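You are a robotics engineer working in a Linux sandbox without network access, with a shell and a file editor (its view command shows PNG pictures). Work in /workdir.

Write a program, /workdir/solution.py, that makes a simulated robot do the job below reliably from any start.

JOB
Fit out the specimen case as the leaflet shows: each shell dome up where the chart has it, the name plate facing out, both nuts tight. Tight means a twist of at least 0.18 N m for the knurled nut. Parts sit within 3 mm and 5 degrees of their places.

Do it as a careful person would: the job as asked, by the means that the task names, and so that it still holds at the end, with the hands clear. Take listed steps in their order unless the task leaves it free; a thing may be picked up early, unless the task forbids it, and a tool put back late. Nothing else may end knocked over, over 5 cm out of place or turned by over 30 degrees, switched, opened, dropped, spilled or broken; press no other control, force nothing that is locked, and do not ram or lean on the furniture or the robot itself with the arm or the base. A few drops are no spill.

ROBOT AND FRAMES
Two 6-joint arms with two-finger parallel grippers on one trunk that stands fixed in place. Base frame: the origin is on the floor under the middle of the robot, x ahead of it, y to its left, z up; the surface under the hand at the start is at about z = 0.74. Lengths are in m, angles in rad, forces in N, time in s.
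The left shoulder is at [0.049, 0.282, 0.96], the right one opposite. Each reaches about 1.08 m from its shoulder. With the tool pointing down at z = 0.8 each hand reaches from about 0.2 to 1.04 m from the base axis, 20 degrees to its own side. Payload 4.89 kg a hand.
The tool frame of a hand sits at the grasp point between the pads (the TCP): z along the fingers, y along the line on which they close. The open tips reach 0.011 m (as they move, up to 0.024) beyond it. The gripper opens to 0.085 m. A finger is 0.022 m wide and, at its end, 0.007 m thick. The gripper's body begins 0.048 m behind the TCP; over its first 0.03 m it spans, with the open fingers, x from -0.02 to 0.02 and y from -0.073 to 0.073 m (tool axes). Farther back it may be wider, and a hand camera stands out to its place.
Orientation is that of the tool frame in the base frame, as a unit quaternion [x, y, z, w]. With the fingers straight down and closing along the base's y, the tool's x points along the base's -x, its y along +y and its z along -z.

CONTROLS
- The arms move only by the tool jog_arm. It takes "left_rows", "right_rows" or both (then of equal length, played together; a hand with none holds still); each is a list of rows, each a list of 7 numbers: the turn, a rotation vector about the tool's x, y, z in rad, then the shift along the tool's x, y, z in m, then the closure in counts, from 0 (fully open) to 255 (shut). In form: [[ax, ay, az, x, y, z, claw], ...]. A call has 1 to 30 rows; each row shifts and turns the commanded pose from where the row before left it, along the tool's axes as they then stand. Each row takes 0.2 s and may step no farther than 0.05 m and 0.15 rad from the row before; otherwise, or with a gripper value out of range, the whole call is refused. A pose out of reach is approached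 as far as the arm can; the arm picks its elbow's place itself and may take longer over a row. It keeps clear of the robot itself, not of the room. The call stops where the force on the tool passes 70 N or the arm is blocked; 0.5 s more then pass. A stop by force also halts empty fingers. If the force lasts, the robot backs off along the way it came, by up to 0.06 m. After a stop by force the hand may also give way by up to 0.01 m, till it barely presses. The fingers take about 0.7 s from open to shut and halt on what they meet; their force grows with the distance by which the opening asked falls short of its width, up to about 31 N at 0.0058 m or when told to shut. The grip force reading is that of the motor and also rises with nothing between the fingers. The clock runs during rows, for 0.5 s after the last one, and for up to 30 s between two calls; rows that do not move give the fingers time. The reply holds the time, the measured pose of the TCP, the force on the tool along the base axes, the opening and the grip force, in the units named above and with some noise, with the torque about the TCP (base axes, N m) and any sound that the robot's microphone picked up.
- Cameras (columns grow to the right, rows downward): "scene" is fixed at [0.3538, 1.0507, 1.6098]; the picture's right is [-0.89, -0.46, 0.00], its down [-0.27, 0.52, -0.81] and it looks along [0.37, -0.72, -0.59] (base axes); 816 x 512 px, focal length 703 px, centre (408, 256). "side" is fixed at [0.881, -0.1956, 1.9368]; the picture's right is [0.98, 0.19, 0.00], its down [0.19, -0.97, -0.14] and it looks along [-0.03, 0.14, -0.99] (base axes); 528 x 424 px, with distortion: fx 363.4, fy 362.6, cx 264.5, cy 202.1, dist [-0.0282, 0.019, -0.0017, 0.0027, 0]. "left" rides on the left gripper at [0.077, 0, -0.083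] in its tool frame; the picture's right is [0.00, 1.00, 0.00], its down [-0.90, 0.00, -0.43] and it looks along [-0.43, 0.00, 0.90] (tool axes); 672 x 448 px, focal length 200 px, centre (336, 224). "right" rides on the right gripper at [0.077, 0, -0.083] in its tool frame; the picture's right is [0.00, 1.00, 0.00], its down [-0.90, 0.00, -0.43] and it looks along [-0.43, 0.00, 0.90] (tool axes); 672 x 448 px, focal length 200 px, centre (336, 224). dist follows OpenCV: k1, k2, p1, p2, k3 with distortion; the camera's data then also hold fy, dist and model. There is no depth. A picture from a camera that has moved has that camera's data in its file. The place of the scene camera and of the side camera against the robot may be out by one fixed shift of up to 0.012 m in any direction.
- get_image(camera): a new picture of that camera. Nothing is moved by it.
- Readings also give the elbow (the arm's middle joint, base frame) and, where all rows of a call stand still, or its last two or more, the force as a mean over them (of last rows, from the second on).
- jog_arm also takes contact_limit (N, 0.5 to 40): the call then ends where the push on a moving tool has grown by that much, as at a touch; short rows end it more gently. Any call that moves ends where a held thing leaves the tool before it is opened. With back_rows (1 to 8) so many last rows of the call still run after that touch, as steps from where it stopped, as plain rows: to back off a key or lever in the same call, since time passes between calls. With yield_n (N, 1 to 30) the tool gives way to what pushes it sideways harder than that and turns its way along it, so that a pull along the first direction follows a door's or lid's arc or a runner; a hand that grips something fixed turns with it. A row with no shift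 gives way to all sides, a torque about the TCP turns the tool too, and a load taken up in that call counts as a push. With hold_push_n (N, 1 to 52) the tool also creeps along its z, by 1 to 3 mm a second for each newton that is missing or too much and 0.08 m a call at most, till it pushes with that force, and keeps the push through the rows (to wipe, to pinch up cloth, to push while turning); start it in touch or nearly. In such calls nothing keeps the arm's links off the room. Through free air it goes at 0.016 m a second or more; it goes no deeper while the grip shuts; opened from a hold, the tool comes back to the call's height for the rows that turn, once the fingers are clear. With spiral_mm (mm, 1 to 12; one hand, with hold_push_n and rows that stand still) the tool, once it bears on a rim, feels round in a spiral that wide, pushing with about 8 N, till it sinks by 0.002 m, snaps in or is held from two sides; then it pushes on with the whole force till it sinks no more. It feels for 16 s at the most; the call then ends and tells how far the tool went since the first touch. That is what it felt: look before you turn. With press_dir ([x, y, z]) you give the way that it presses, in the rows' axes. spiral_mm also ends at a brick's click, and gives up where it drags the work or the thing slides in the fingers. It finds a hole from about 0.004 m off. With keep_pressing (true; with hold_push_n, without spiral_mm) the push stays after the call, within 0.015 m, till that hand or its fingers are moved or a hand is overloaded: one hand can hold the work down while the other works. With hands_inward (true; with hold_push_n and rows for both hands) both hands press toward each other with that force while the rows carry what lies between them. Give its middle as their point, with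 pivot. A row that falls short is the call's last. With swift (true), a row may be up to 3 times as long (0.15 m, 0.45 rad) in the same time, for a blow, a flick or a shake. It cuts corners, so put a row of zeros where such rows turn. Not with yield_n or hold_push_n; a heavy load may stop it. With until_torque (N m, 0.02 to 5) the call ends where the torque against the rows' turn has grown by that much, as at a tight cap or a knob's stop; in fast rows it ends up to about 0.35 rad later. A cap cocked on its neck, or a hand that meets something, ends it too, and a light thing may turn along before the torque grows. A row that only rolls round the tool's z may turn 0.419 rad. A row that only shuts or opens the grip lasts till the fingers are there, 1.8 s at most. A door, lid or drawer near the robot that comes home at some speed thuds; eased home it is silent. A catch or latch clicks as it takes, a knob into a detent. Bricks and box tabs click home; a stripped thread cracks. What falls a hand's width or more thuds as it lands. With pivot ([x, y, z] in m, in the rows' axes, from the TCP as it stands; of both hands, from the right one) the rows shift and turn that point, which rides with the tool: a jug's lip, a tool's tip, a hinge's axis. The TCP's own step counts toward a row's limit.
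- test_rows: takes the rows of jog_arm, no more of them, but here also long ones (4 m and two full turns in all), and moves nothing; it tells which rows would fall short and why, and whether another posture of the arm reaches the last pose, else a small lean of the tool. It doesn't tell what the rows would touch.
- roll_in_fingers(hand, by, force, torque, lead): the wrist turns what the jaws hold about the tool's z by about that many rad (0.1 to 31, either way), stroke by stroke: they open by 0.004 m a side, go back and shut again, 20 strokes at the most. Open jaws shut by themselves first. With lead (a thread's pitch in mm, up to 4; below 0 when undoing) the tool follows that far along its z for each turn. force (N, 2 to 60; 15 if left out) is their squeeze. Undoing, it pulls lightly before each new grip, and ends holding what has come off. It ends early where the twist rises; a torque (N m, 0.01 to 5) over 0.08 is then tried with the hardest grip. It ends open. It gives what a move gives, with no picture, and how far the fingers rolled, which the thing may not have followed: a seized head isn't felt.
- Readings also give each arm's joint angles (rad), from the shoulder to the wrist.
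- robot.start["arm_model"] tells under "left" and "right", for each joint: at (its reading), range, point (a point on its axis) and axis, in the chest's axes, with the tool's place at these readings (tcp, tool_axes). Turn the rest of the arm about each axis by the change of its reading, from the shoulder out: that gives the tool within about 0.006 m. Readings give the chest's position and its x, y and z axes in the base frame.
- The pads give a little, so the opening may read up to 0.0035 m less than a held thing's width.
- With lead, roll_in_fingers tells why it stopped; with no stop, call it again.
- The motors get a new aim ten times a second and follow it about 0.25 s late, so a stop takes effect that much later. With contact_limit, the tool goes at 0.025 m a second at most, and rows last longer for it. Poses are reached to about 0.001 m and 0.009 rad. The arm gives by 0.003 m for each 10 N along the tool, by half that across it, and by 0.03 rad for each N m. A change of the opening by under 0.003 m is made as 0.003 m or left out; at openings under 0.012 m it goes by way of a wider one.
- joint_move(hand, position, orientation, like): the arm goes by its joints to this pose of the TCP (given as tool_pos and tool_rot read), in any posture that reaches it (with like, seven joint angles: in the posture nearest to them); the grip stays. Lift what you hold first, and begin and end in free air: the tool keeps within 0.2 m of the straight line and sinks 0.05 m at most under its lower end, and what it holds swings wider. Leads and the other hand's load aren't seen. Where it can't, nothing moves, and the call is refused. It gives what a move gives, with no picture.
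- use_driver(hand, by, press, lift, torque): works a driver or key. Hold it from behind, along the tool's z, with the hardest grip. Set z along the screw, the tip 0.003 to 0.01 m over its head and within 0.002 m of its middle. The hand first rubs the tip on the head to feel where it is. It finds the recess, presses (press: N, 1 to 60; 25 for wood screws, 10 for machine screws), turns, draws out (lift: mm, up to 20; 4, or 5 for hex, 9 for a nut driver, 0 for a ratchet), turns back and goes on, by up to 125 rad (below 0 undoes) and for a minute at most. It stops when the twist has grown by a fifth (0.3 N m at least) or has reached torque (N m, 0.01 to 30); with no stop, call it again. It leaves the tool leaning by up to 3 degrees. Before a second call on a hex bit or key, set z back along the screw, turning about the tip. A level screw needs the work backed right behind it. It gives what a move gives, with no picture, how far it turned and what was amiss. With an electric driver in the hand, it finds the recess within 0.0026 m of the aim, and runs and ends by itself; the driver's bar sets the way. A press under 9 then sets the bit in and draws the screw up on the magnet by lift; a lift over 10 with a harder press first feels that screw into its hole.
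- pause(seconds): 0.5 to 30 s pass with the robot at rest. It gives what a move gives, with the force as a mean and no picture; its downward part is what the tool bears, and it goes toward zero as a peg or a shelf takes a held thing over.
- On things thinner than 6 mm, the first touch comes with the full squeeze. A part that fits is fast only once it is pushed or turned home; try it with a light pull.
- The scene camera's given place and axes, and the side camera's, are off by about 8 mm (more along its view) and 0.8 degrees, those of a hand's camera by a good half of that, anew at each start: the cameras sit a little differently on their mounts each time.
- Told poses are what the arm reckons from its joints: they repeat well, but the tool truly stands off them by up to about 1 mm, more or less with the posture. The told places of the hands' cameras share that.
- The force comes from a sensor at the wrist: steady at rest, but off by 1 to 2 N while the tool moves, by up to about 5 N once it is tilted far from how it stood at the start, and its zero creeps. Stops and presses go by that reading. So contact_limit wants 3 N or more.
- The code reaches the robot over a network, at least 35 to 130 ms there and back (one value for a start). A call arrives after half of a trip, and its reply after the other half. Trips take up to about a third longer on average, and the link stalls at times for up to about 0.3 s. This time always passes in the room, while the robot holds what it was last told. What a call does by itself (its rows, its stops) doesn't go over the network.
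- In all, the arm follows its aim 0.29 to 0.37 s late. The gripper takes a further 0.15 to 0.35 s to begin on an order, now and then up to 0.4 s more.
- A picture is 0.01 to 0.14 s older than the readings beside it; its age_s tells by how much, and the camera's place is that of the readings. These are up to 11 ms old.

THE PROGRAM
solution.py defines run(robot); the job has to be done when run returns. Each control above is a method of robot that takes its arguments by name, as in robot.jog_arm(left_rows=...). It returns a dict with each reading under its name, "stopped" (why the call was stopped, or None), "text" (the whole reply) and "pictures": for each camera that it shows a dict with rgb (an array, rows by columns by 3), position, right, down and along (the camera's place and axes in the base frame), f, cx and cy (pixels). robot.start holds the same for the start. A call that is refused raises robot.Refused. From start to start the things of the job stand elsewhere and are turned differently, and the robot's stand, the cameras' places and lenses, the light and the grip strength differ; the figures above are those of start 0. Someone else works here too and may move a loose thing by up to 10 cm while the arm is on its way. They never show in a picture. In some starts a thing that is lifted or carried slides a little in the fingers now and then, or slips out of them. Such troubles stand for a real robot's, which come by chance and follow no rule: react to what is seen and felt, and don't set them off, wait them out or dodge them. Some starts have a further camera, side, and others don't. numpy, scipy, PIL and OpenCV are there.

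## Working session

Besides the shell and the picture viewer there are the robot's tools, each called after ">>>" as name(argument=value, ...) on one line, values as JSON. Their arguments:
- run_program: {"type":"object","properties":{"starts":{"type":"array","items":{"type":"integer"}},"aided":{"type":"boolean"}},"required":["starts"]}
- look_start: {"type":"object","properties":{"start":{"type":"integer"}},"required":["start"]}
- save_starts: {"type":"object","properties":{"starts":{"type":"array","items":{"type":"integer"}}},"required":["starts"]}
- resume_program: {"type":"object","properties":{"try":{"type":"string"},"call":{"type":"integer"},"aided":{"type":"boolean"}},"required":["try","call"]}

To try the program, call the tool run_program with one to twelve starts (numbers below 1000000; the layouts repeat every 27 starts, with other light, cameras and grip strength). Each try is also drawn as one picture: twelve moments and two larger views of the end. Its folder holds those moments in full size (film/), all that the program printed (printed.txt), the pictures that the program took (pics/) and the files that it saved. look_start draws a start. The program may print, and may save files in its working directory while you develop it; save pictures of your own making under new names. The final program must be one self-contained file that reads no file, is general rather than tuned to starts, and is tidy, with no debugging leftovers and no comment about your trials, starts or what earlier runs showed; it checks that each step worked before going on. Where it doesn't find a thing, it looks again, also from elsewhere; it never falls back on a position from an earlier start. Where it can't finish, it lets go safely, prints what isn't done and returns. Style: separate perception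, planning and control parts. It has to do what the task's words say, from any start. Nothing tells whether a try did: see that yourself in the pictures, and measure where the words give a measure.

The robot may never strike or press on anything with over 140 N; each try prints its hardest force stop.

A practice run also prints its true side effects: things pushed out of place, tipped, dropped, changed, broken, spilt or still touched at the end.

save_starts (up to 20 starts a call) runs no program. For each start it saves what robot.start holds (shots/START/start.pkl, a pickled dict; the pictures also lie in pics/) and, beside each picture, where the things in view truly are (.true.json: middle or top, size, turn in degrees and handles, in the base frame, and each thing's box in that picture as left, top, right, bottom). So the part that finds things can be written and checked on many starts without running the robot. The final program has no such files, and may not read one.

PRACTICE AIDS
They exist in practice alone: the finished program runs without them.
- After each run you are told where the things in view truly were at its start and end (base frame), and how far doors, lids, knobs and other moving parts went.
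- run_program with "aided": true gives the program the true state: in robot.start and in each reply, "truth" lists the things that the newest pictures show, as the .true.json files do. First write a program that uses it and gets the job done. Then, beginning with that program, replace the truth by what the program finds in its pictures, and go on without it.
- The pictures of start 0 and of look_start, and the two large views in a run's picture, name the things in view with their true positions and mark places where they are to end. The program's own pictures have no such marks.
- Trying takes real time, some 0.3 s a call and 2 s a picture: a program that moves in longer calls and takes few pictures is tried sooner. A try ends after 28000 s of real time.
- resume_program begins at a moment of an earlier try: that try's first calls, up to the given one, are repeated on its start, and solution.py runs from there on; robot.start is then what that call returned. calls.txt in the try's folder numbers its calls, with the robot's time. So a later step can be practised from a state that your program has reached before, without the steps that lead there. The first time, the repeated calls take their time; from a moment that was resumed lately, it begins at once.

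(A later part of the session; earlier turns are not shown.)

```bash
cd /workdir/dev; cat src/d_shells.py src/d_tumbled.py
```

```text
# ---- Shells and nuts.


def appearance(colours):
    return np.stack([colours.mean(axis=-1), redness(colours), yellowness(colours)], axis=-1)


def disc(inner, outer, step):
    half = int(outer / step)
    radius = np.hypot(*np.mgrid[-half:half + 1, -half:half + 1]) * step
    kernel = ((radius >= inner) & (radius <= outer)).astype(np.float32)
    return kernel / kernel.sum()


def mean_over(image, kernel):
    return cv2.filter2D(image.astype(np.float32), -1, kernel, borderType=cv2.BORDER_CONSTANT)


def colour_match(looks, shell):
    """Near 1 where the colour is the shell's, allowing for shade and for paler or deeper tints; 0 for the table's."""
    colour = np.array(shell.colour)
    spread = np.array([0.16, 0.04, 0.04]) + 0.2 * abs(colour) + 0.08 * np.hypot(*colour[1:])
    match, plain = (np.exp(-0.25 * (((seen - colour) / spread) ** 2).sum(axis=-1)) for seen in (looks, 0))
    return np.maximum(match - plain, 0) / (1 - plain)


def bare_table(looks):
    return (abs(looks[..., 0] + 0.1) < 0.35) & (abs(looks[..., 1]) < 0.06) & (abs(looks[..., 2] - 0.02) < 0.09)


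def find_shells(views, shells, blank):
    """Rough places of those of the shells that lie on the table: spots of their colour with bare table round them."""
    grid = Grid((0.56, -0.7), (1.12, 0.7), 2 * MM)
    core, halo = disc(0, 10 * MM, grid.step), disc(28 * MM, 35 * MM, grid.step)
    points = grid.points(TABLE + 8 * MM)
    scores, count = np.zeros((len(shells), *points.shape[:2])), 0.4
    for view in views:
        colours, valid = top_down(view, grid, TABLE + 8 * MM)
        valid &= ~hidden_behind(points.reshape(-1, 3), view.pose[:3, 3], blank, -3 * MM).reshape(valid.shape)
        bare = (bare_table(appearance(cv2.blur(colours, (3, 3)))) & valid)[..., None]
        around = mean_over(colours * bare, halo) / (mean_over(bare, halo)[..., None] + 0.05)
        looks = appearance(np.log(mean_over(np.exp(colours), core).clip(1e-3)) - around)
        alone = mean_over(bare, halo) / np.maximum(mean_over(valid, halo), 0.4)
        nearness = np.minimum(1, 0.3 / np.linalg.norm(points - view.pose[:3, 3], axis=2))
        weight = (mean_over(valid, core) > 0.95) * nearness
        scores += [weight * alone * ndimage.maximum_filter(colour_match(looks, shell), 3) for shell in shells]
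        count = count + weight
    scores = ndimage.gaussian_filter(scores / count, (0, 2, 2))
    best = scores.max(axis=0)
    cells = np.argwhere((best == ndimage.maximum_filter(best, 21)) & (best > 0.08))
    table = ndimage.maximum_filter(scores, (1, 7, 7))[:, cells[:, 0], cells[:, 1]]
    return {shells[k]: flat(*grid.place(*cells[j]), 0, TABLE)
            for k, j in zip(*linear_sum_assignment(-table)) if table[k, j] > 0.08}


COLOUR_OVER_SHADE = appearance(np.eye(3)) * (0.35, 0.7, 0.7)


def shell_pattern(shell, scale=0.96, tint_weight=0.5, emphasis=np.eye(3)):
    colour = np.array(shell.colour) * (0.5, 1, 1)

    def tint(colours):
        looks = appearance(cv2.GaussianBlur(colours, (0, 0), 1.0)) * (0.5, 1, 1)
        along = looks @ colour / (colour @ colour)
        across = np.linalg.norm(looks - along[..., None] * colour, axis=-1) / np.linalg.norm(colour)
        return 0.5 * (along - 0.7 * across)

    outline = shell.outline(scale, 150)
    tangents = np.roll(outline, -1, axis=0) - np.roll(outline, 1, axis=0)
    return Pattern(0.3 * shell.height * MM, [np.c_[outline, tangents]], tint,
                   [shell.outline(share, 120) for share in (0.6, 0.7, 0.8, 0.9)],
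                   [shell.outline(share, 120) for share in (1.04, 1.12, 1.2)], tint_weight, emphasis)


def locate_piece(view, piece, rough, radius, blank):
    """The pose of a piece that lies within that radius of the rough one, and the score of the match.

    The colour tells which piece it is; the rim alone tells exactly where, since shade misleads the colour.
    """
    def slide(pattern, grid, yaws):
        return slide_pattern(pattern, [view], grid, yaws, blank * (grid is wide), rough[2, 3])

    def nut_near(place):
        nut, match = slide(NUT_PATTERN, Grid.around(place, 36 * MM, 0.5 * MM), [0])
        return nut, match - ANY_ROUND_THING

    wide = Grid.around(rough, radius + 32 * MM, 1.2 * MM)
    if piece in NUTS:
        return nut_near(slide(NUT_PATTERN, wide, [0])[0])
    yaws = np.arange(0, 360 / piece.arms if piece.arms else 180 if piece.oblong else 1, 6) * DEG
    pose, score = slide(shell_pattern(piece), wide, yaws)
    nut, match = nut_near(pose)
    if match > 0.5 and distance(nut, pose) < 0.015:
        return pose, 0.0
    near = Grid.around(pose, piece.length * MM / 2 + 6 * MM, 0.4 * MM)
    if len(yaws) > 1:
        yaws = yaw_of(slide(shell_pattern(piece, 0.96, 0, COLOUR_OVER_SHADE), near, yaws)[0]) + np.arange(-4, 4.1) * DEG
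    rims = [slide(shell_pattern(piece, scale, 0, COLOUR_OVER_SHADE), near, yaws) for scale in (0.92, 0.95, 0.98, 1.01)]
    return max(rims, key=itemgetter(1))[0], score


ANY_ROUND_THING = 0.45
NUT_PATTERN = Pattern(
    NUT_HEIGHT, [top_edges(NUT, np.eye(4), NUT_HEIGHT)], yellowness,
    [ring((0, 0, 0), radius * MM, 40)[0][:, :2] for radius in (6, 8, 10, 12)],
    [ring((0, 0, 0), radius * MM, 60)[0][:, :2] for radius in (22, 26)])


def find_nuts(views, blank):
    """Rough places of what looks like a nut on the table, the likeliest first."""
    grid, blank, places = Grid((0.58, -0.85), (1.08, 0.45), 1.5 * MM), list(blank), []
    for _ in range(4):
        pose, score = slide_pattern(NUT_PATTERN, views, grid, [0], blank)
        if score < 0.5:
            break
        places.append(pose)
        blank.append(Body(NUTS[0].bulk, pose))
    return places


def stands_out(looks):
    """Where the colour is not that of the table, lit or shaded; its shade is yellowish."""
    light, red, yellow = np.moveaxis(looks, -1, 0)
    shade = np.minimum(light, 0)
    return (np.hypot(red + 0.07 * shade, (yellow + 0.25 * shade) / 1.5) > 0.08) | (light < -0.65) | (light > 0.18)


def touching_planes(view, shell, place):
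    """Planes through the camera that touch a shell, but not on its shaded near side: outward normals and distances."""
    z, grid, eye = TABLE + shell.height * MM / 2, Grid.around(place, 0.045, 0.5 * MM), view.pose[:3, 3]
    colours, valid = top_down(view, grid, z)
    foreign = stands_out(appearance(cv2.GaussianBlur(colours, (0, 0), 1.5))) & valid
    foreign = ndimage.binary_fill_holes(ndimage.binary_closing(foreign, iterations=2))
    labels, _ = ndimage.label(ndimage.binary_opening(foreign, disc(0, 3 * MM, grid.step)))
    near = np.linalg.norm(grid.points(z)[..., :2] - place[:2, 3], axis=2) < 0.015
    blob = grid.points(z)[labels == np.bincount(labels[near & (labels > 0)], minlength=2)[1:].argmax() + 1, :2]
    if not len(blob):
        return np.zeros((0, 4))
    outward = ring((0, 0, 0), 1, 24)[0][:, :2]
    planes = np.c_[outward, ((blob - eye[:2]) @ outward.T).max(axis=0) / (eye[2] - z)]
    planes /= np.linalg.norm(planes, axis=1, keepdims=True)
    return np.c_[planes, planes @ eye - 0.5 * MM][planes[:, 2] > -0.1]


def agreement(views, shell, place, roundness):
    """How well the views agree on the markings of a shell, if what it turns up is round (1) or flat (0)."""
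    u, v = np.mgrid[-1:1:61j, -1:1:61j]
    radius, agreements = np.hypot(u, v), []
    height = shell.height * np.sqrt(np.maximum(1 - roundness * radius ** 2, 0))
    for lift in (-2, -1, 0, 1):
        surface, markings = apply(place, np.dstack([u * shell.length / 2, v * shell.width / 2, height + lift]) * MM), []
        for view in views:
            light = np.log(np.maximum(view.sample(view.project(surface)), 0) + 8).mean(axis=2)
            detail = cv2.GaussianBlur(light, (0, 0), 1) - cv2.GaussianBlur(light, (0, 0), 3.5)
            detail /= np.sqrt(cv2.GaussianBlur(detail ** 2, (0, 0), 5) + 1e-4)
            markings.append(detail[(radius > 0.35) & (radius < 0.88)])
        agreements.append(np.corrcoef(markings)[0, 1:].mean())
    return max(0, *agreements)


def shell_attitude(views, shell, place):
    """The pose in which a shell may rest on the table that best fits its silhouettes and markings in the views."""
    domed = agreement(views, shell, place, 1) ** 2 - agreement(views, shell, place, 0) ** 2
    planes = np.vstack([touching_planes(view, shell, place) for view in views])
    normals, spins = planes[:, :3], np.arange(0, 180 if shell.oblong else 72 if shell.arms else 1, 12)
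    angles = np.array(list(product(np.arange(0, 360, 12), (0, 105, 118, 130, 145, 160, 172), spins)))
    slopes, dome, best = np.c_[normals[:, :2], np.ones(len(planes))], shell.dome(), (np.inf, place)
    for rotation in Rotation.from_euler("ZYZ", angles, degrees=True).as_matrix():
        points = dome @ rotation.T
        z = TABLE - points[:, 2].min()
        gaps, trust = planes[:, 3] - (points @ normals.T).max(axis=0) - normals[:, 2] * z, np.ones(len(planes))
        for _ in range(4):
            solution = np.linalg.lstsq(slopes * trust[:, None], gaps * trust, rcond=None)[0]
            errors = np.hypot((gaps - slopes @ solution) / MM, 1)
            trust = 1 / errors
        cost = np.log(errors).mean() - 3 * domed * (rotation[2, 2] > 0.5)
        if cost < best[0]:
            best = cost, rigid(rotation, (*solution[:2], z))
    return best[1]


def holder_shows(views, case_pose):
    """Whether the foot of the brass holder lies before the wall at -y of that pose."""
    holder = np.array([(x, -84, 3) for x in range(-24, 25, 2)]) * MM
    beside = np.array([(s * x, -84, 3) for x in range(50, 76, 2) for s in (1, -1)]) * MM
    votes = []
    for view in views:
        eye = apply(inverse(case_pose), view.pose[:3, 3])
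        pixels = [view.project(apply(case_pose, points)) for points in (holder, beside)]
        if eye[1] < -0.085 and min(view.sees(p).mean() for p in pixels) > 0.9:
            tints = [np.median(yellowness(np.log(np.maximum(view.sample(p[None]), 0) + 8))) for p in pixels]
            votes.append(tints[0] - tints[1])
    return bool(votes) and np.median(votes) > 0.25


# ---- Dividers, the plate and the lid after a fall: the outline of the face that is uppermost is looked for.


@dataclass(eq=False)
class Face:
    """A counter-clockwise outline, its pose in the thing, and the tint by which it stands out."""
    outline: Shape
    frame: np.ndarray
    tint: object


def lightness(colours):
    return colours.mean(axis=-1)


def likeness(colour, spread):
    return lambda colours: np.exp(-0.5 * (((appearance(colours) - colour) / spread) ** 2).sum(axis=-1))


SLATE, WHITE = likeness((-0.95, 0.14, 0.13), (0.35, 0.12, 0.2)), likeness((0.35, -0.05, -0.09), (0.2, 0.08, 0.12))


def loop(corners, z=0.0):
    """The edges round a level polygon; the long ones get their points more thinly."""
    pairs = zip(corners, np.roll(corners, -1, axis=0))
    return [line((*a, z), (*b, z), 1.5 + np.linalg.norm(b - a) / 14) for a, b in pairs]


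def strip_faces(strip, notches=(), side=1, tints=(lightness,) * 3):
    """The top, the front and the back of a strip. Its notches are in the upper side (1) or the lower one (-1)."""
    half, thick, height = strip.boxes[0, 1] / MM
    rim = [(x + dx, y) for x in reversed(notches) for dx, y in ((3, height / 2), (3, 0), (-3, 0), (-3, height / 2))]
    flank = side * np.array([(-half, -height / 2), (half, -height / 2), (half, height / 2), *rim, (-half, height / 2)])
    top = np.array([(-half, -thick), (half, -thick), (half, thick), (-half, thick)])
    front = rigid(turn((np.pi / 2, 0, 0)), (0, -thick * MM, height * MM / 2))
    frames = flat(0, 0, 0, height * MM), front, flat(0, 0, np.pi) @ front
    return [Face(shape_from_mm(loop(corners)), *rest) for corners, *rest in zip((top, flank, flank), frames, tints)]


def lid_faces():
    rail = np.array([(-181.5, 67.5), (181.5, 67.5), (181.5, 77.5), (-181.5, 77.5)])
    return [Face(shape_from_mm([*loop(rail), *loop(-rail), ring((0, 0, 16.6), 11, 12)]), flat(0, 0, 0, 7.9 * MM), redness)]


FACES = {LONG_DIVIDER: strip_faces(LONG_DIVIDER, SHORT_SLOTS_MM), SHORT_DIVIDER: strip_faces(SHORT_DIVIDER, (0,), -1),
         PLATE: strip_faces(PLATE, tints=(SLATE, WHITE, SLATE)), LID: lid_faces()}


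def face_edges(view, face, blank):
    """The directions in which the face's outline would run along the edges of a picture, but for known bodies."""
    valid = view.clear.astype(np.uint8)
    for body in blank:
        for low, high in body.shape.boxes:
            corners = view.project(apply(body.pose, list(product(*zip(low - MM, high + MM)))))
            cv2.fillConvexPoly(valid, cv2.convexHull(corners.clip(-9999, 9999).astype(np.int32)), 0)
    tint = face.tint(cv2.GaussianBlur(np.log(view.rgb + 8), (0, 0), 0.7) - view.table_colour())
    slope = cv2.Sobel(tint, -1, 1, 0) + 1j * cv2.Sobel(tint, -1, 0, 1)
    return 1j * slope / np.hypot(abs(slope), 0.4) * valid


def find_face(face, near, views, blank):
    """The merit and the pose of a face that lies about level near a pose: random poses are bettered step by step."""
    random, count = np.random.default_rng(0), 100000
    poses = np.tile(np.eye(4), (count, 1, 1))
    angles = random.normal(0, (18, 5, 10), (count, 3)) * DEG + (yaw_of(near @ face.frame), 0, 0)
    poses[:, :3, :3] = Rotation.from_euler("ZYX", angles).as_matrix()
    poses[:, :2, 3] = random.normal(near[:2, 3], 0.035, (count, 2))
    poses[:, 2, 3] = TABLE + face.frame[2, 3] * face.frame[2, 2] + random.triangular(0, 0.008, 0.055, count)
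    length, width, _ = np.maximum(face.outline.points.max(axis=0), 0.012)
    spread = np.array([3, 1, 1, 1 / width, 1 / length, 1 / length]) * MM
    edges = [face_edges(view, face, blank) for view in views]
    for blur, keep in zip((3, 2.5, 2, 2, 1.5, 1.5, 1.2, 1, 0.7, 0.5, 0.5), (700, 400, 300, 200, 100, 70, 50, 40, 30, 20, 1)):
        merits = np.mean([edge_merits(face.outline, poses, *pair, blur, 1) for pair in zip(views, edges)], axis=0)
        merits -= 0.4 * (1 - poses[:, 2, 2])
        best = merits.reshape(-1, 50).argmax(axis=1) + np.arange(0, len(poses), 50)
        best = best[np.argsort(-merits[best])[:keep]]
        steps = random.normal(0, spread * blur, (keep * 50, 6)) * (random.random((keep * 50, 6)) < 0.4)
        poses, kept = stepped(poses[best].repeat(50, axis=0), steps), poses[best[0]]
    return merits[best[0]], kept


def find_fallen(body, views, blank):
    """The face that a fallen body shows uppermost, with its merit and its pose."""
    return max(((face, *find_face(face, body.pose, views, blank)) for face in FACES[body.shape]), key=itemgetter(1))
```

```bash
cd /workdir/dev; cat src/e_plan.py
```

```text
# ======================================================================================
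# Planning
# ======================================================================================

SIDES = {"left": 1, "right": -1}
TOOL_DOWN = np.diag([-1.0, 1.0, -1.0])
OPEN = 0.085
CLEAR_Z = TABLE + 0.09
CARRY_Z = TABLE + STUD_TOP + 0.01
TALLEST_SHELL = max(shell.height for shell in SHELLS.values()) * MM
CAMERA_BACK = CAMERA_MOUNT[0, 3]


def tool_pose(x, y, z, yaw=0.0, lean=0.0):
    """Fingers down. At yaw 0 they close along y and the camera is on the robot's side; a lean points them ahead."""
    return rigid(turn(yaw * UP) @ turn((0, -lean, 0)) @ TOOL_DOWN, (x, y, z))


def tool_yaw(pose):
    return np.arctan2(-pose[0, 1], pose[1, 1])


def shoulder(side):
    return np.array([0.06, 0.42 * SIDES[side], 0.96])


def within_reach(side, pose):
    """Whether the upper arm and the forearm together span the way to the wrist, and the wrist can roll so far."""
    wrist = pose[:3, 3] - 0.242 * pose[:3, 2] - shoulder(side)
    bearing = np.arctan2(wrist[1], wrist[0]) + SIDES[side] * np.arcsin(0.134 / max(np.hypot(*wrist[:2]), 0.14))
    outward, sideways = turn(bearing * UP).T[:2]
    offset = np.cross(pose[:3, 2], sideways)
    span = wrist - 0.1 * offset / np.linalg.norm(offset)
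    return np.hypot(span @ outward, span[2]) < 0.808 and abs(tool_yaw(pose) - bearing) < 165 * DEG


def pulled_in(side, pose):
    """The pose, moved toward the shoulder as far as reach demands."""
    inward = np.r_[shoulder(side)[:2] - pose[:2, 3], 0]
    for share in np.arange(0, 0.5, 0.002):
        if within_reach(side, shifted(pose, share * inward)):
            return shifted(pose, share * inward)
    return pose


def look_pose(side, place, height, yaw=0.0, lean=0.0):
    """The camera about that high over the place."""
    x, y = place[:2, 3] + CAMERA_BACK * np.array([np.cos(yaw), np.sin(yaw)])
    return pulled_in(side, tool_pose(x, y, TABLE + height + CAMERA_MOUNT[2, 3], yaw, lean))


def grip_at(x, y, z, yaw, lean, gap):
    """The tool in a thing's frame, with the lowest edge of its fingertips at that height."""
    tips = tool_pose(x, y, z + FINGER_HALF_WIDTH * abs(np.sin(lean)), yaw, lean)
    return shifted(tips, -tip_reach(gap) * tips[:3, 2])


def squared(pose, yaw=-90 * DEG):
    """The pose of a thing that looks the same from both ends, taken the way round that is nearer to the yaw."""
    return pose if abs(wrap(yaw_of(pose) - yaw)) <= 90 * DEG else pose @ flat(0, 0, np.pi)


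def first_in_reach(side, grips, poses, lift=0.02):
    """The first grip with which the hand reaches the thing in all these poses, and a little above them."""
    for grip in grips:
        if all(within_reach(side, raised(pose @ grip, height)) for pose in poses for height in (0, lift)):
            return grip
    return None


LEANS = np.arange(0, 36, 3) * DEG


def knob_grips():
    """For a squared lid."""
    return [grip_at(0, 0, 7 * MM, 90 * DEG, lean, 22 * MM) for lean in LEANS]


def swayed(grip):
    """A grip on a strip, and the same swayed to either side about the fingertips, for a little more reach."""
    tips = rigid(position=apply(grip, (0, 0, 0.02)))
    return [tips @ nudge((0, 0, 0, sway * DEG, 0, 0)) @ inverse(tips) @ grip for sway in (0, 3, -3, 5, -5, 7, -7, 9, -9)]


def face_grip(strip, along=0.0, yaw=0.0, lean=0.0):
    """By the faces of a standing strip, as low as its seat allows."""
    return grip_at(along, 0, PLATE_HEIGHT - 7 * MM if strip.shape is PLATE else 9 * MM, yaw, lean, 5 * MM)


OFF_CENTRE = 17 * MM
HAND_OVER = rigid(turn((45 * DEG, 0, 0)), (0.72, 0, TABLE + 0.11))


def edge_grips(strip, face):
    """Across a lying strip, with room left for a grip off its centre: the tool, and the strip once it is squeezed."""
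    half, thick, height = strip.shape.boxes[0, 1]
    pose = strip.pose @ face.frame
    deviations = sorted(product((0, 9, -9, 18, -18), repeat=3), key=lambda angles: np.abs(angles) @ (2, 1, 2))
    for x in (-23 * MM, -45 * MM, 57 * MM)[:1 if strip.shape is PLATE else 3]:
        middle = flat(x * face.frame[0, 0], 0, 0, -thick)
        for sway, lean, twist in np.array(deviations) * DEG:
            settled = pose @ middle @ nudge((0, 0, 0, sway - pose[2, 1] / 2, 0, twist))
            grip = first_in_reach("right", [grip_at(0, 0, -thick, 0, lean, height)], [settled], 0.03)
            if grip is not None:
                yield settled @ grip, settled @ inverse(face.frame @ middle)
                break


def wall_grips():
    """For the near wall of a squared case, left of its middle."""
    return [grip_at(x * MM, -74 * MM, 22 * MM, 0, lean, 11 * MM) for lean in LEANS for x in (-52, -72)]


def lid_parking(case_start, case_now):
    """A place for the lid behind the case, on the ground that the case has left free."""
    start, now = squared(case_start), squared(case_now)
    corners = np.array([(x, -0.078, 0) for x in (-0.182, 0.182)])
    for share in np.arange(0.5, 1.001, 0.02):
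        place = flat(*((1 - share) * now[:2, 3] + share * start[:2, 3]),
                     (1 - share) * yaw_of(now) + share * yaw_of(start), TABLE)
        if apply(inverse(now) @ place, corners)[:, 1].min() > 0.1:
            break
    return place


def clearance(points, bodies, above=0.0):
    """The level distance of each point from the nearest part of the bodies that rises over a height; negative inside."""
    least = np.full(len(points), np.inf)
    for body in bodies:
        local = apply(inverse(body.pose), points)[:, :2]
        for low, high in body.shape.boxes[body.pose[2, 3] + body.shape.boxes[:, 1, 2] > above, :, :2]:
            beyond = np.maximum(low - local, local - high)
            least = np.minimum(least, np.linalg.norm(beyond.clip(0), axis=1) + beyond.max(axis=1).clip(max=0))
    return least


def lies_over(pose, body):
    return clearance(pose[None, :3, 3], [body])[0] <= 0


def reaches_upright(side, place):
    return all(within_reach(side, tool_pose(*place[:2, 3], TABLE + z)) for z in (0.02, 0.1))


def bearing_of(side, place):
    x, y = place[:2, 3] - shoulder(side)[:2]
    return np.arctan2(y, x)


def least_lean(side, place):
    """How far the hand must lean to reach the place."""
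    for lean in np.arange(0, 46, 3) * DEG:
        pose = flat(*place[:2, 3], 0, TABLE) @ grip_at(0.008 * (lean > 0), 0, 0, bearing_of(side, place), lean, 0.04)
        if reaches_upright(side, place) or lean and all(within_reach(side, raised(pose, z)) for z in (0, 0.04)):
            break
    return lean


DIAGONAL = 41 * DEG


def closing_yaws(piece):
    """The tool's yaws against a piece with which the fingers hold it firmly."""
    if piece.arms:
        return np.pi / 2 + np.arange(piece.arms) * np.pi / piece.arms
    return np.arange(0, 1 if piece.oblong else 180, 3) * DEG


def span_of(piece, pose, frame):
    """Where a piece begins and ends along the y of a frame."""
    outline = apply(inverse(frame) @ pose, np.c_[piece.outline(), np.zeros(60)])
    return outline[:, 1].min(), outline[:, 1].max()


@dataclass
class Pinch:
    """How to take a piece: the tool, with the shut fingertips on the ground, and the opening to go down with.

    `room` is the least space between a finger and the piece, and `settled` the piece's pose once it is squeezed.
    """
    tool: np.ndarray
    width: float
    opening: float
    room: float
    settled: np.ndarray


def table_pinch(side, piece, pose, obstacles, cramped):
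    """The fingers keep clear of what stands round the piece. In a cramped place any hold will do, also off centre."""
    lean = least_lean(side, pose)
    yaws = bearing_of(side, pose) + np.array([0, -15, 15]) * DEG if lean else yaw_of(pose) + closing_yaws(piece)
    holds, options = [(yaw, 0, 0) for yaw in yaws], []
    if cramped and not lean:
        holds += product(yaw_of(pose) + np.arange(0, 180, 15) * DEG, (0, 5 * MM, -5 * MM), [4 * MM])
    for yaw, aside, penalty in holds:
        frame = flat(*pose[:2, 3], wrap(yaw, np.pi), pose[2, 3]) @ flat(aside, 0)
        low, high = span_of(piece, pose, frame)
        tool = frame @ grip_at(0.005 * (lean > 0), (low + high) / 2, 0, 0, lean, high - low)
        fingers = [(x, y, 0) for x in (-0.011, 0, 0.011) for k in (6, 13, 20) for y in (low - k * MM, high + k * MM)]
        room = min(clearance(apply(frame, fingers), obstacles, pose[2, 3] + 3 * MM).min(), 0.01)
        merit = room - penalty - 0.3 * abs(aside) - 0.001 * abs(yaw_of(frame)) + within_reach(side, raised(tool, 0.04))
        options.append((merit, Pinch(tool, high - low, high - low + 0.012, 0.006, pose)))
    return max(options, key=itemgetter(0))[1]


def finger_bulks(pinch):
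    """The room that the open fingers take."""
    middle = flat(*pinch.tool[:2, 3], tool_yaw(pinch.tool), pinch.settled[2, 3])
    return [Body(FINGER_BULK, middle @ flat(0, s * (pinch.opening / 2 + 7 * MM))) for s in (1, -1)]


def cell_pinch(shell, pose, cell):
    """The fingers keep clear of the walls of the cell and, as far as that allows, of the shell."""
    off, options = inverse(cell) @ pose, []
    for angle in np.arange(0, 180, 3) * DEG:
        yaw, twist = yaw_of(off) + angle, min(wrap(angle - closing_yaws(shell), np.pi), key=abs)
        over = flat(*off[:2, 3], yaw, off[2, 3])
        low, high = span_of(shell, off, over)
        middle, lopsided = apply(over, (0, (low + high) / 2, 0)), np.mean(span_of(shell, off @ flat(0, 0, twist), over))
        for opening in np.arange(24, 48) * MM:
            corners = [(s * x, opening / 2 + y, 0) for x, y in ((0.011, 0.007), (0.007, 0.0135)) for s in (1, -1)]
            play = CELL_HALF - 1.1 * MM - abs(apply(flat(0, 0, yaw), corners)[:, :2]).max(axis=0)
            if play.min() > 0 and abs(twist) < 50 * DEG:
                frame = flat(*np.clip(middle[:2], -play, play), yaw, off[2, 3])
                aside, across, _ = apply(inverse(frame), middle)
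                room = (opening - high + low) / 2 - abs(across)
                merit = min(room, 3 * MM) - 0.4 * max(abs(aside) - 2 * MM, 0) - 5 * MM * abs(twist)
                settled = frame @ flat(aside, -lopsided, twist - angle)
                options.append((merit, cell @ frame, high - low, opening, room, cell @ settled))
    _, frame, width, *rest = max(options, key=itemgetter(0))
    return Pinch(squared(frame, 0) @ grip_at(0, 0, 0, 0, 0, width), width, *rest)


RAKE_GAP = 16 * MM


def rake_way(side, piece, pose, obstacles):
    """The tool behind a far piece and at the end of a clear lane that leads to upright reach, or None."""
    behind, best, most = piece.length * MM / 2 + 0.017, None, 0.02
    for angle in np.array([0, -15, 15, -30, 30, -45, 45]) * DEG:
        frame = flat(*pose[:2, 3], bearing_of(side, pose) + angle, pose[2, 3])
        grip = first_in_reach(side, [grip_at(behind, 0, 0, 0, lean, RAKE_GAP) for lean in LEANS], [frame], 0.04)
        for length in np.arange(0.03, 0.2, 0.01):
            end = frame @ flat(-length, 0)
            lane = apply(frame, np.c_[np.linspace(-length, behind, 20), np.zeros((20, 2))])
            room = min(clearance(lane, obstacles).min(), clearance(lane[:1], obstacles)[0] - 0.015, 0.04)
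            if grip is not None and room > most + MM and reaches_upright(side, end @ flat(0.025, 0)):
                best, most = (frame @ grip, end @ flat(-0.006, 0) @ grip), room
    return best


def tool_for(place, in_hand, yaw):
    """The upright tool, turned to that yaw, such that what it holds is at the place."""
    pose = rigid(turn(yaw * UP) @ TOOL_DOWN)
    return shifted(pose, place[:3, 3] - (pose @ in_hand)[:3, 3])


def free_spot(sides, near, obstacles, room, extent=((0, 0, 0),)):
    """A place on the table that these hands reach upright, with that much room round an extent if that can be."""
    points = Grid((0.67, -0.6), (0.9, 0.54), 0.01).points(TABLE).reshape(-1, 3)
    free = np.min([clearance(points + offset, obstacles) for offset in extent], axis=0)
    merit = np.minimum(free, room) - 0.03 * np.linalg.norm(points - near[:3, 3], axis=1)
    return next(rigid(position=point) for point in points[np.argsort(-merit)]
                if all(reaches_upright(side, rigid(position=point + (0.02, 0, 0))) for side in sides))


def studs_in_reach(case, nuts):
    """The place to which the case has to be drawn for the right hand to reach both studs, as far as there is room."""
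    for _ in range(12):
        nearer = shifted(case, (-5 * MM, 0, 0))
        if (all(reaches_upright("right", shifted(case @ seat, (0.012, 0, 0))) for seat in SEAT_NUTS)
                or nearer[0, 3] < 0.695 or clearance(apply(nearer, CASE.points), nuts).min() < 5 * MM):
            break
        case = nearer
    return case


MOST_LEAN, LAYING_LEAN = 45 * DEG, 72 * DEG


def turning_grip(shell, pose, obstacles):
    """The left tool on the rim of an overturned shell, leaning so that laying the hand over rights it; or None."""
    tilt = tilt_of(pose)
    lean = np.clip(tilt - LAYING_LEAN - 20 * DEG, 0, MOST_LEAN)
    if tilt < 150 * DEG:
        yaws = wrap(np.arctan2(-pose[1, 2], -pose[0, 2]) + np.array([0, -15, 15]) * DEG)
    else:
        yaws = sorted(wrap(yaw_of(pose) + np.r_[closing_yaws(shell), closing_yaws(shell) + np.pi]), key=abs)
    low = max(pose[2, 3] - TABLE - 8 * MM * np.cos(lean) - FINGER_HALF_WIDTH * np.sin(lean), 1.5 * MM)
    sweep = [(-0.18 * np.sin(lean), 0, 0), (-0.12 * np.sin(lean), 0, 0), (-0.02, 0.04, 0), (-0.02, -0.04, 0)]
    best, most = None, 0.015
    for yaw in yaws:
        frame = flat(*pose[:2, 3], yaw, TABLE)
        tool = frame @ grip_at(8 * MM * np.sin(lean), 0, low, 0, lean, shell.width * MM)
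        room = min(clearance(apply(frame, sweep), obstacles).min(), 0.035)
        if room > most and all(within_reach("left", raised(tool, height)) for height in (0, 0.06)):
            best, most = tool, room
    return best


def laying_pose(near, obstacles):
    """The left tool laid over to its own side, camera up, with the fingertips on the table where there is room."""
    points = Grid((0.76, 0.3), (0.86, 0.5), 0.01).points(TABLE).reshape(-1, 3)
    room = np.min([clearance(points + (0, y, 0), obstacles) for y in np.arange(0, 0.3, 0.03)], axis=0)
    x, y, _ = points[np.argmax(np.minimum(room, 0.09) - 0.03 * np.linalg.norm(points - near[:3, 3], axis=1))]
    return grip_at(x, y, TABLE, 90 * DEG, -LAYING_LEAN, 0.03)


def lane_to(goal, start, case):
    """Poses that lead round the back of the case to the goal, so that a load passes over little of what is fitted."""
    frame = squared(case)
    (x0, y0, _), (x1, y1, _) = apply(inverse(frame), [start[:3, 3], goal[:3, 3]])
    outside = abs(x0) > 0.184
    corners = [(np.sign(x0) * 0.245, 0.14)] * int(outside and y0 < 0.14) + [(x1, 0.14)] * int(outside or y0 > 0.08)
    return [shifted(goal, frame[:3, :2] @ (x - x1, y - y1)) for x, y in corners]


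def filling_order(case, pieces):
    """The row nearer to the robot comes first, from the right. Far shells wait until the others are out of their way."""
    def rank(shell):
        x, y, _ = (inverse(squared(case)) @ case @ cell_seat(shell.name))[:3, 3]
        return shell in pieces and least_lean("left", pieces[shell].pose) > 0, y > 0, -x

    return sorted(SHELLS.values(), key=rank)


def plate_by_corner(x, y, z, lean):
    """The name plate in the frame of the case, by a lower corner that dips and that is tipped toward the wall."""
    return rigid(turn((4 * DEG, 0, 0)) @ turn((0, lean, 0)), (x, y, z)) @ flat(-30 * MM, 0)


MOST_TORQUE = 0.28


def nut_torque(squeeze):
    """Well over the twist that counts as tight, but under that at which fingers of this strength slip."""
    return float(np.clip(0.0105 * squeeze, 0.2, MOST_TORQUE))


def spiral(pose, radius, sink):
    """A way that rubs round the pose in widening turns, sinks meanwhile, and ends in the middle."""
    shares = np.sqrt(np.arange(1, 41) / 40)
    turns = [(radius * k * np.cos(6 * np.pi * k), radius * k * np.sin(6 * np.pi * k), -sink * k * k) for k in shares]
    return [shifted(pose, shift) for shift in turns] + [raised(pose, -sink)]


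def between(start, end, share):
    """A pose on the way; the yaw goes the plain way, never round the back."""
    yaws = tool_yaw(start), tool_yaw(end)
    first, last = (turn(-yaw * UP) @ pose[:3, :3] for yaw, pose in zip(yaws, (start, end)))
    rotation = turn((yaws[0] + share * (yaws[1] - yaws[0])) * UP) @ first @ turn(share * turn_vector(first.T @ last))
    return rigid(rotation, start[:3, 3] + share * (end[:3, 3] - start[:3, 3]))


def way_through(poses, step):
    """The poses, with more between them, so that no step is longer than the rows of a jog may be."""
    way = [poses[0]]
    for start, end in zip(poses, poses[1:]):
        angle = abs(tool_yaw(end) - tool_yaw(start)) + np.arccos(np.clip(start[:3, 2] @ end[:3, 2], -1, 1))
        count = int(max(np.linalg.norm(end[:3, 3] - start[:3, 3]) / step, angle / min(0.14, 4 * step))) + 1
        way += [between(start, end, (k + 1) / count) for k in range(count)]
    return way


def over_the_top(side, start, end, z=CLEAR_Z):
    """Up, across above all that stands on the table, and down to the end."""
    rise = [pulled_in(side, at_height(start, max(z, start[2, 3])))]
    if start[2, 3] < z and distance(start, rise[0]) > 0:
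        rise.insert(0, pulled_in(side, raised(start, 0.02)))
    return rise + [pulled_in(side, at_height(end, max(z, end[2, 3]))), end]


def low_way(side, poses, in_hand, obstacles):
    """A way over the poses along which a small load stays just above what it passes."""
    way = [pulled_in(side, at_height(pose, TABLE + 0.08)) for pose in way_through(poses, 0.02)]
    points = np.array([(pose @ in_hand)[:3, 3] for pose in way])
    tops = np.max([(body.pose[2, 3] + body.shape.boxes[:, 1, 2].max()) * (clearance(points, [body]) < 0.05)
                   for body in obstacles], axis=0).clip(TABLE + TALLEST_SHELL)
    ramps = (tops - np.linalg.norm(points[:, None, :2] - points[:, :2], axis=2)).max(axis=1)
    return [raised(pose, z + 0.008 - point[2]) for pose, z, point in zip(way, ramps, points)]


def misplacement(piece, pose, place):
    """How far a piece is from its place, as a share of what the job allows. A star's middle is in some doubt."""
    angle = wrap(yaw_of(inverse(place) @ pose), np.pi) * piece.oblong
    return max((distance(pose, place) + 1.1 * MM * bool(piece.arms)) / (3 * MM), abs(angle) / (5 * DEG))


def levelled(pose):
    return flat(pose[0, 3], pose[1, 3], yaw_of(pose), pose[2, 3])
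```

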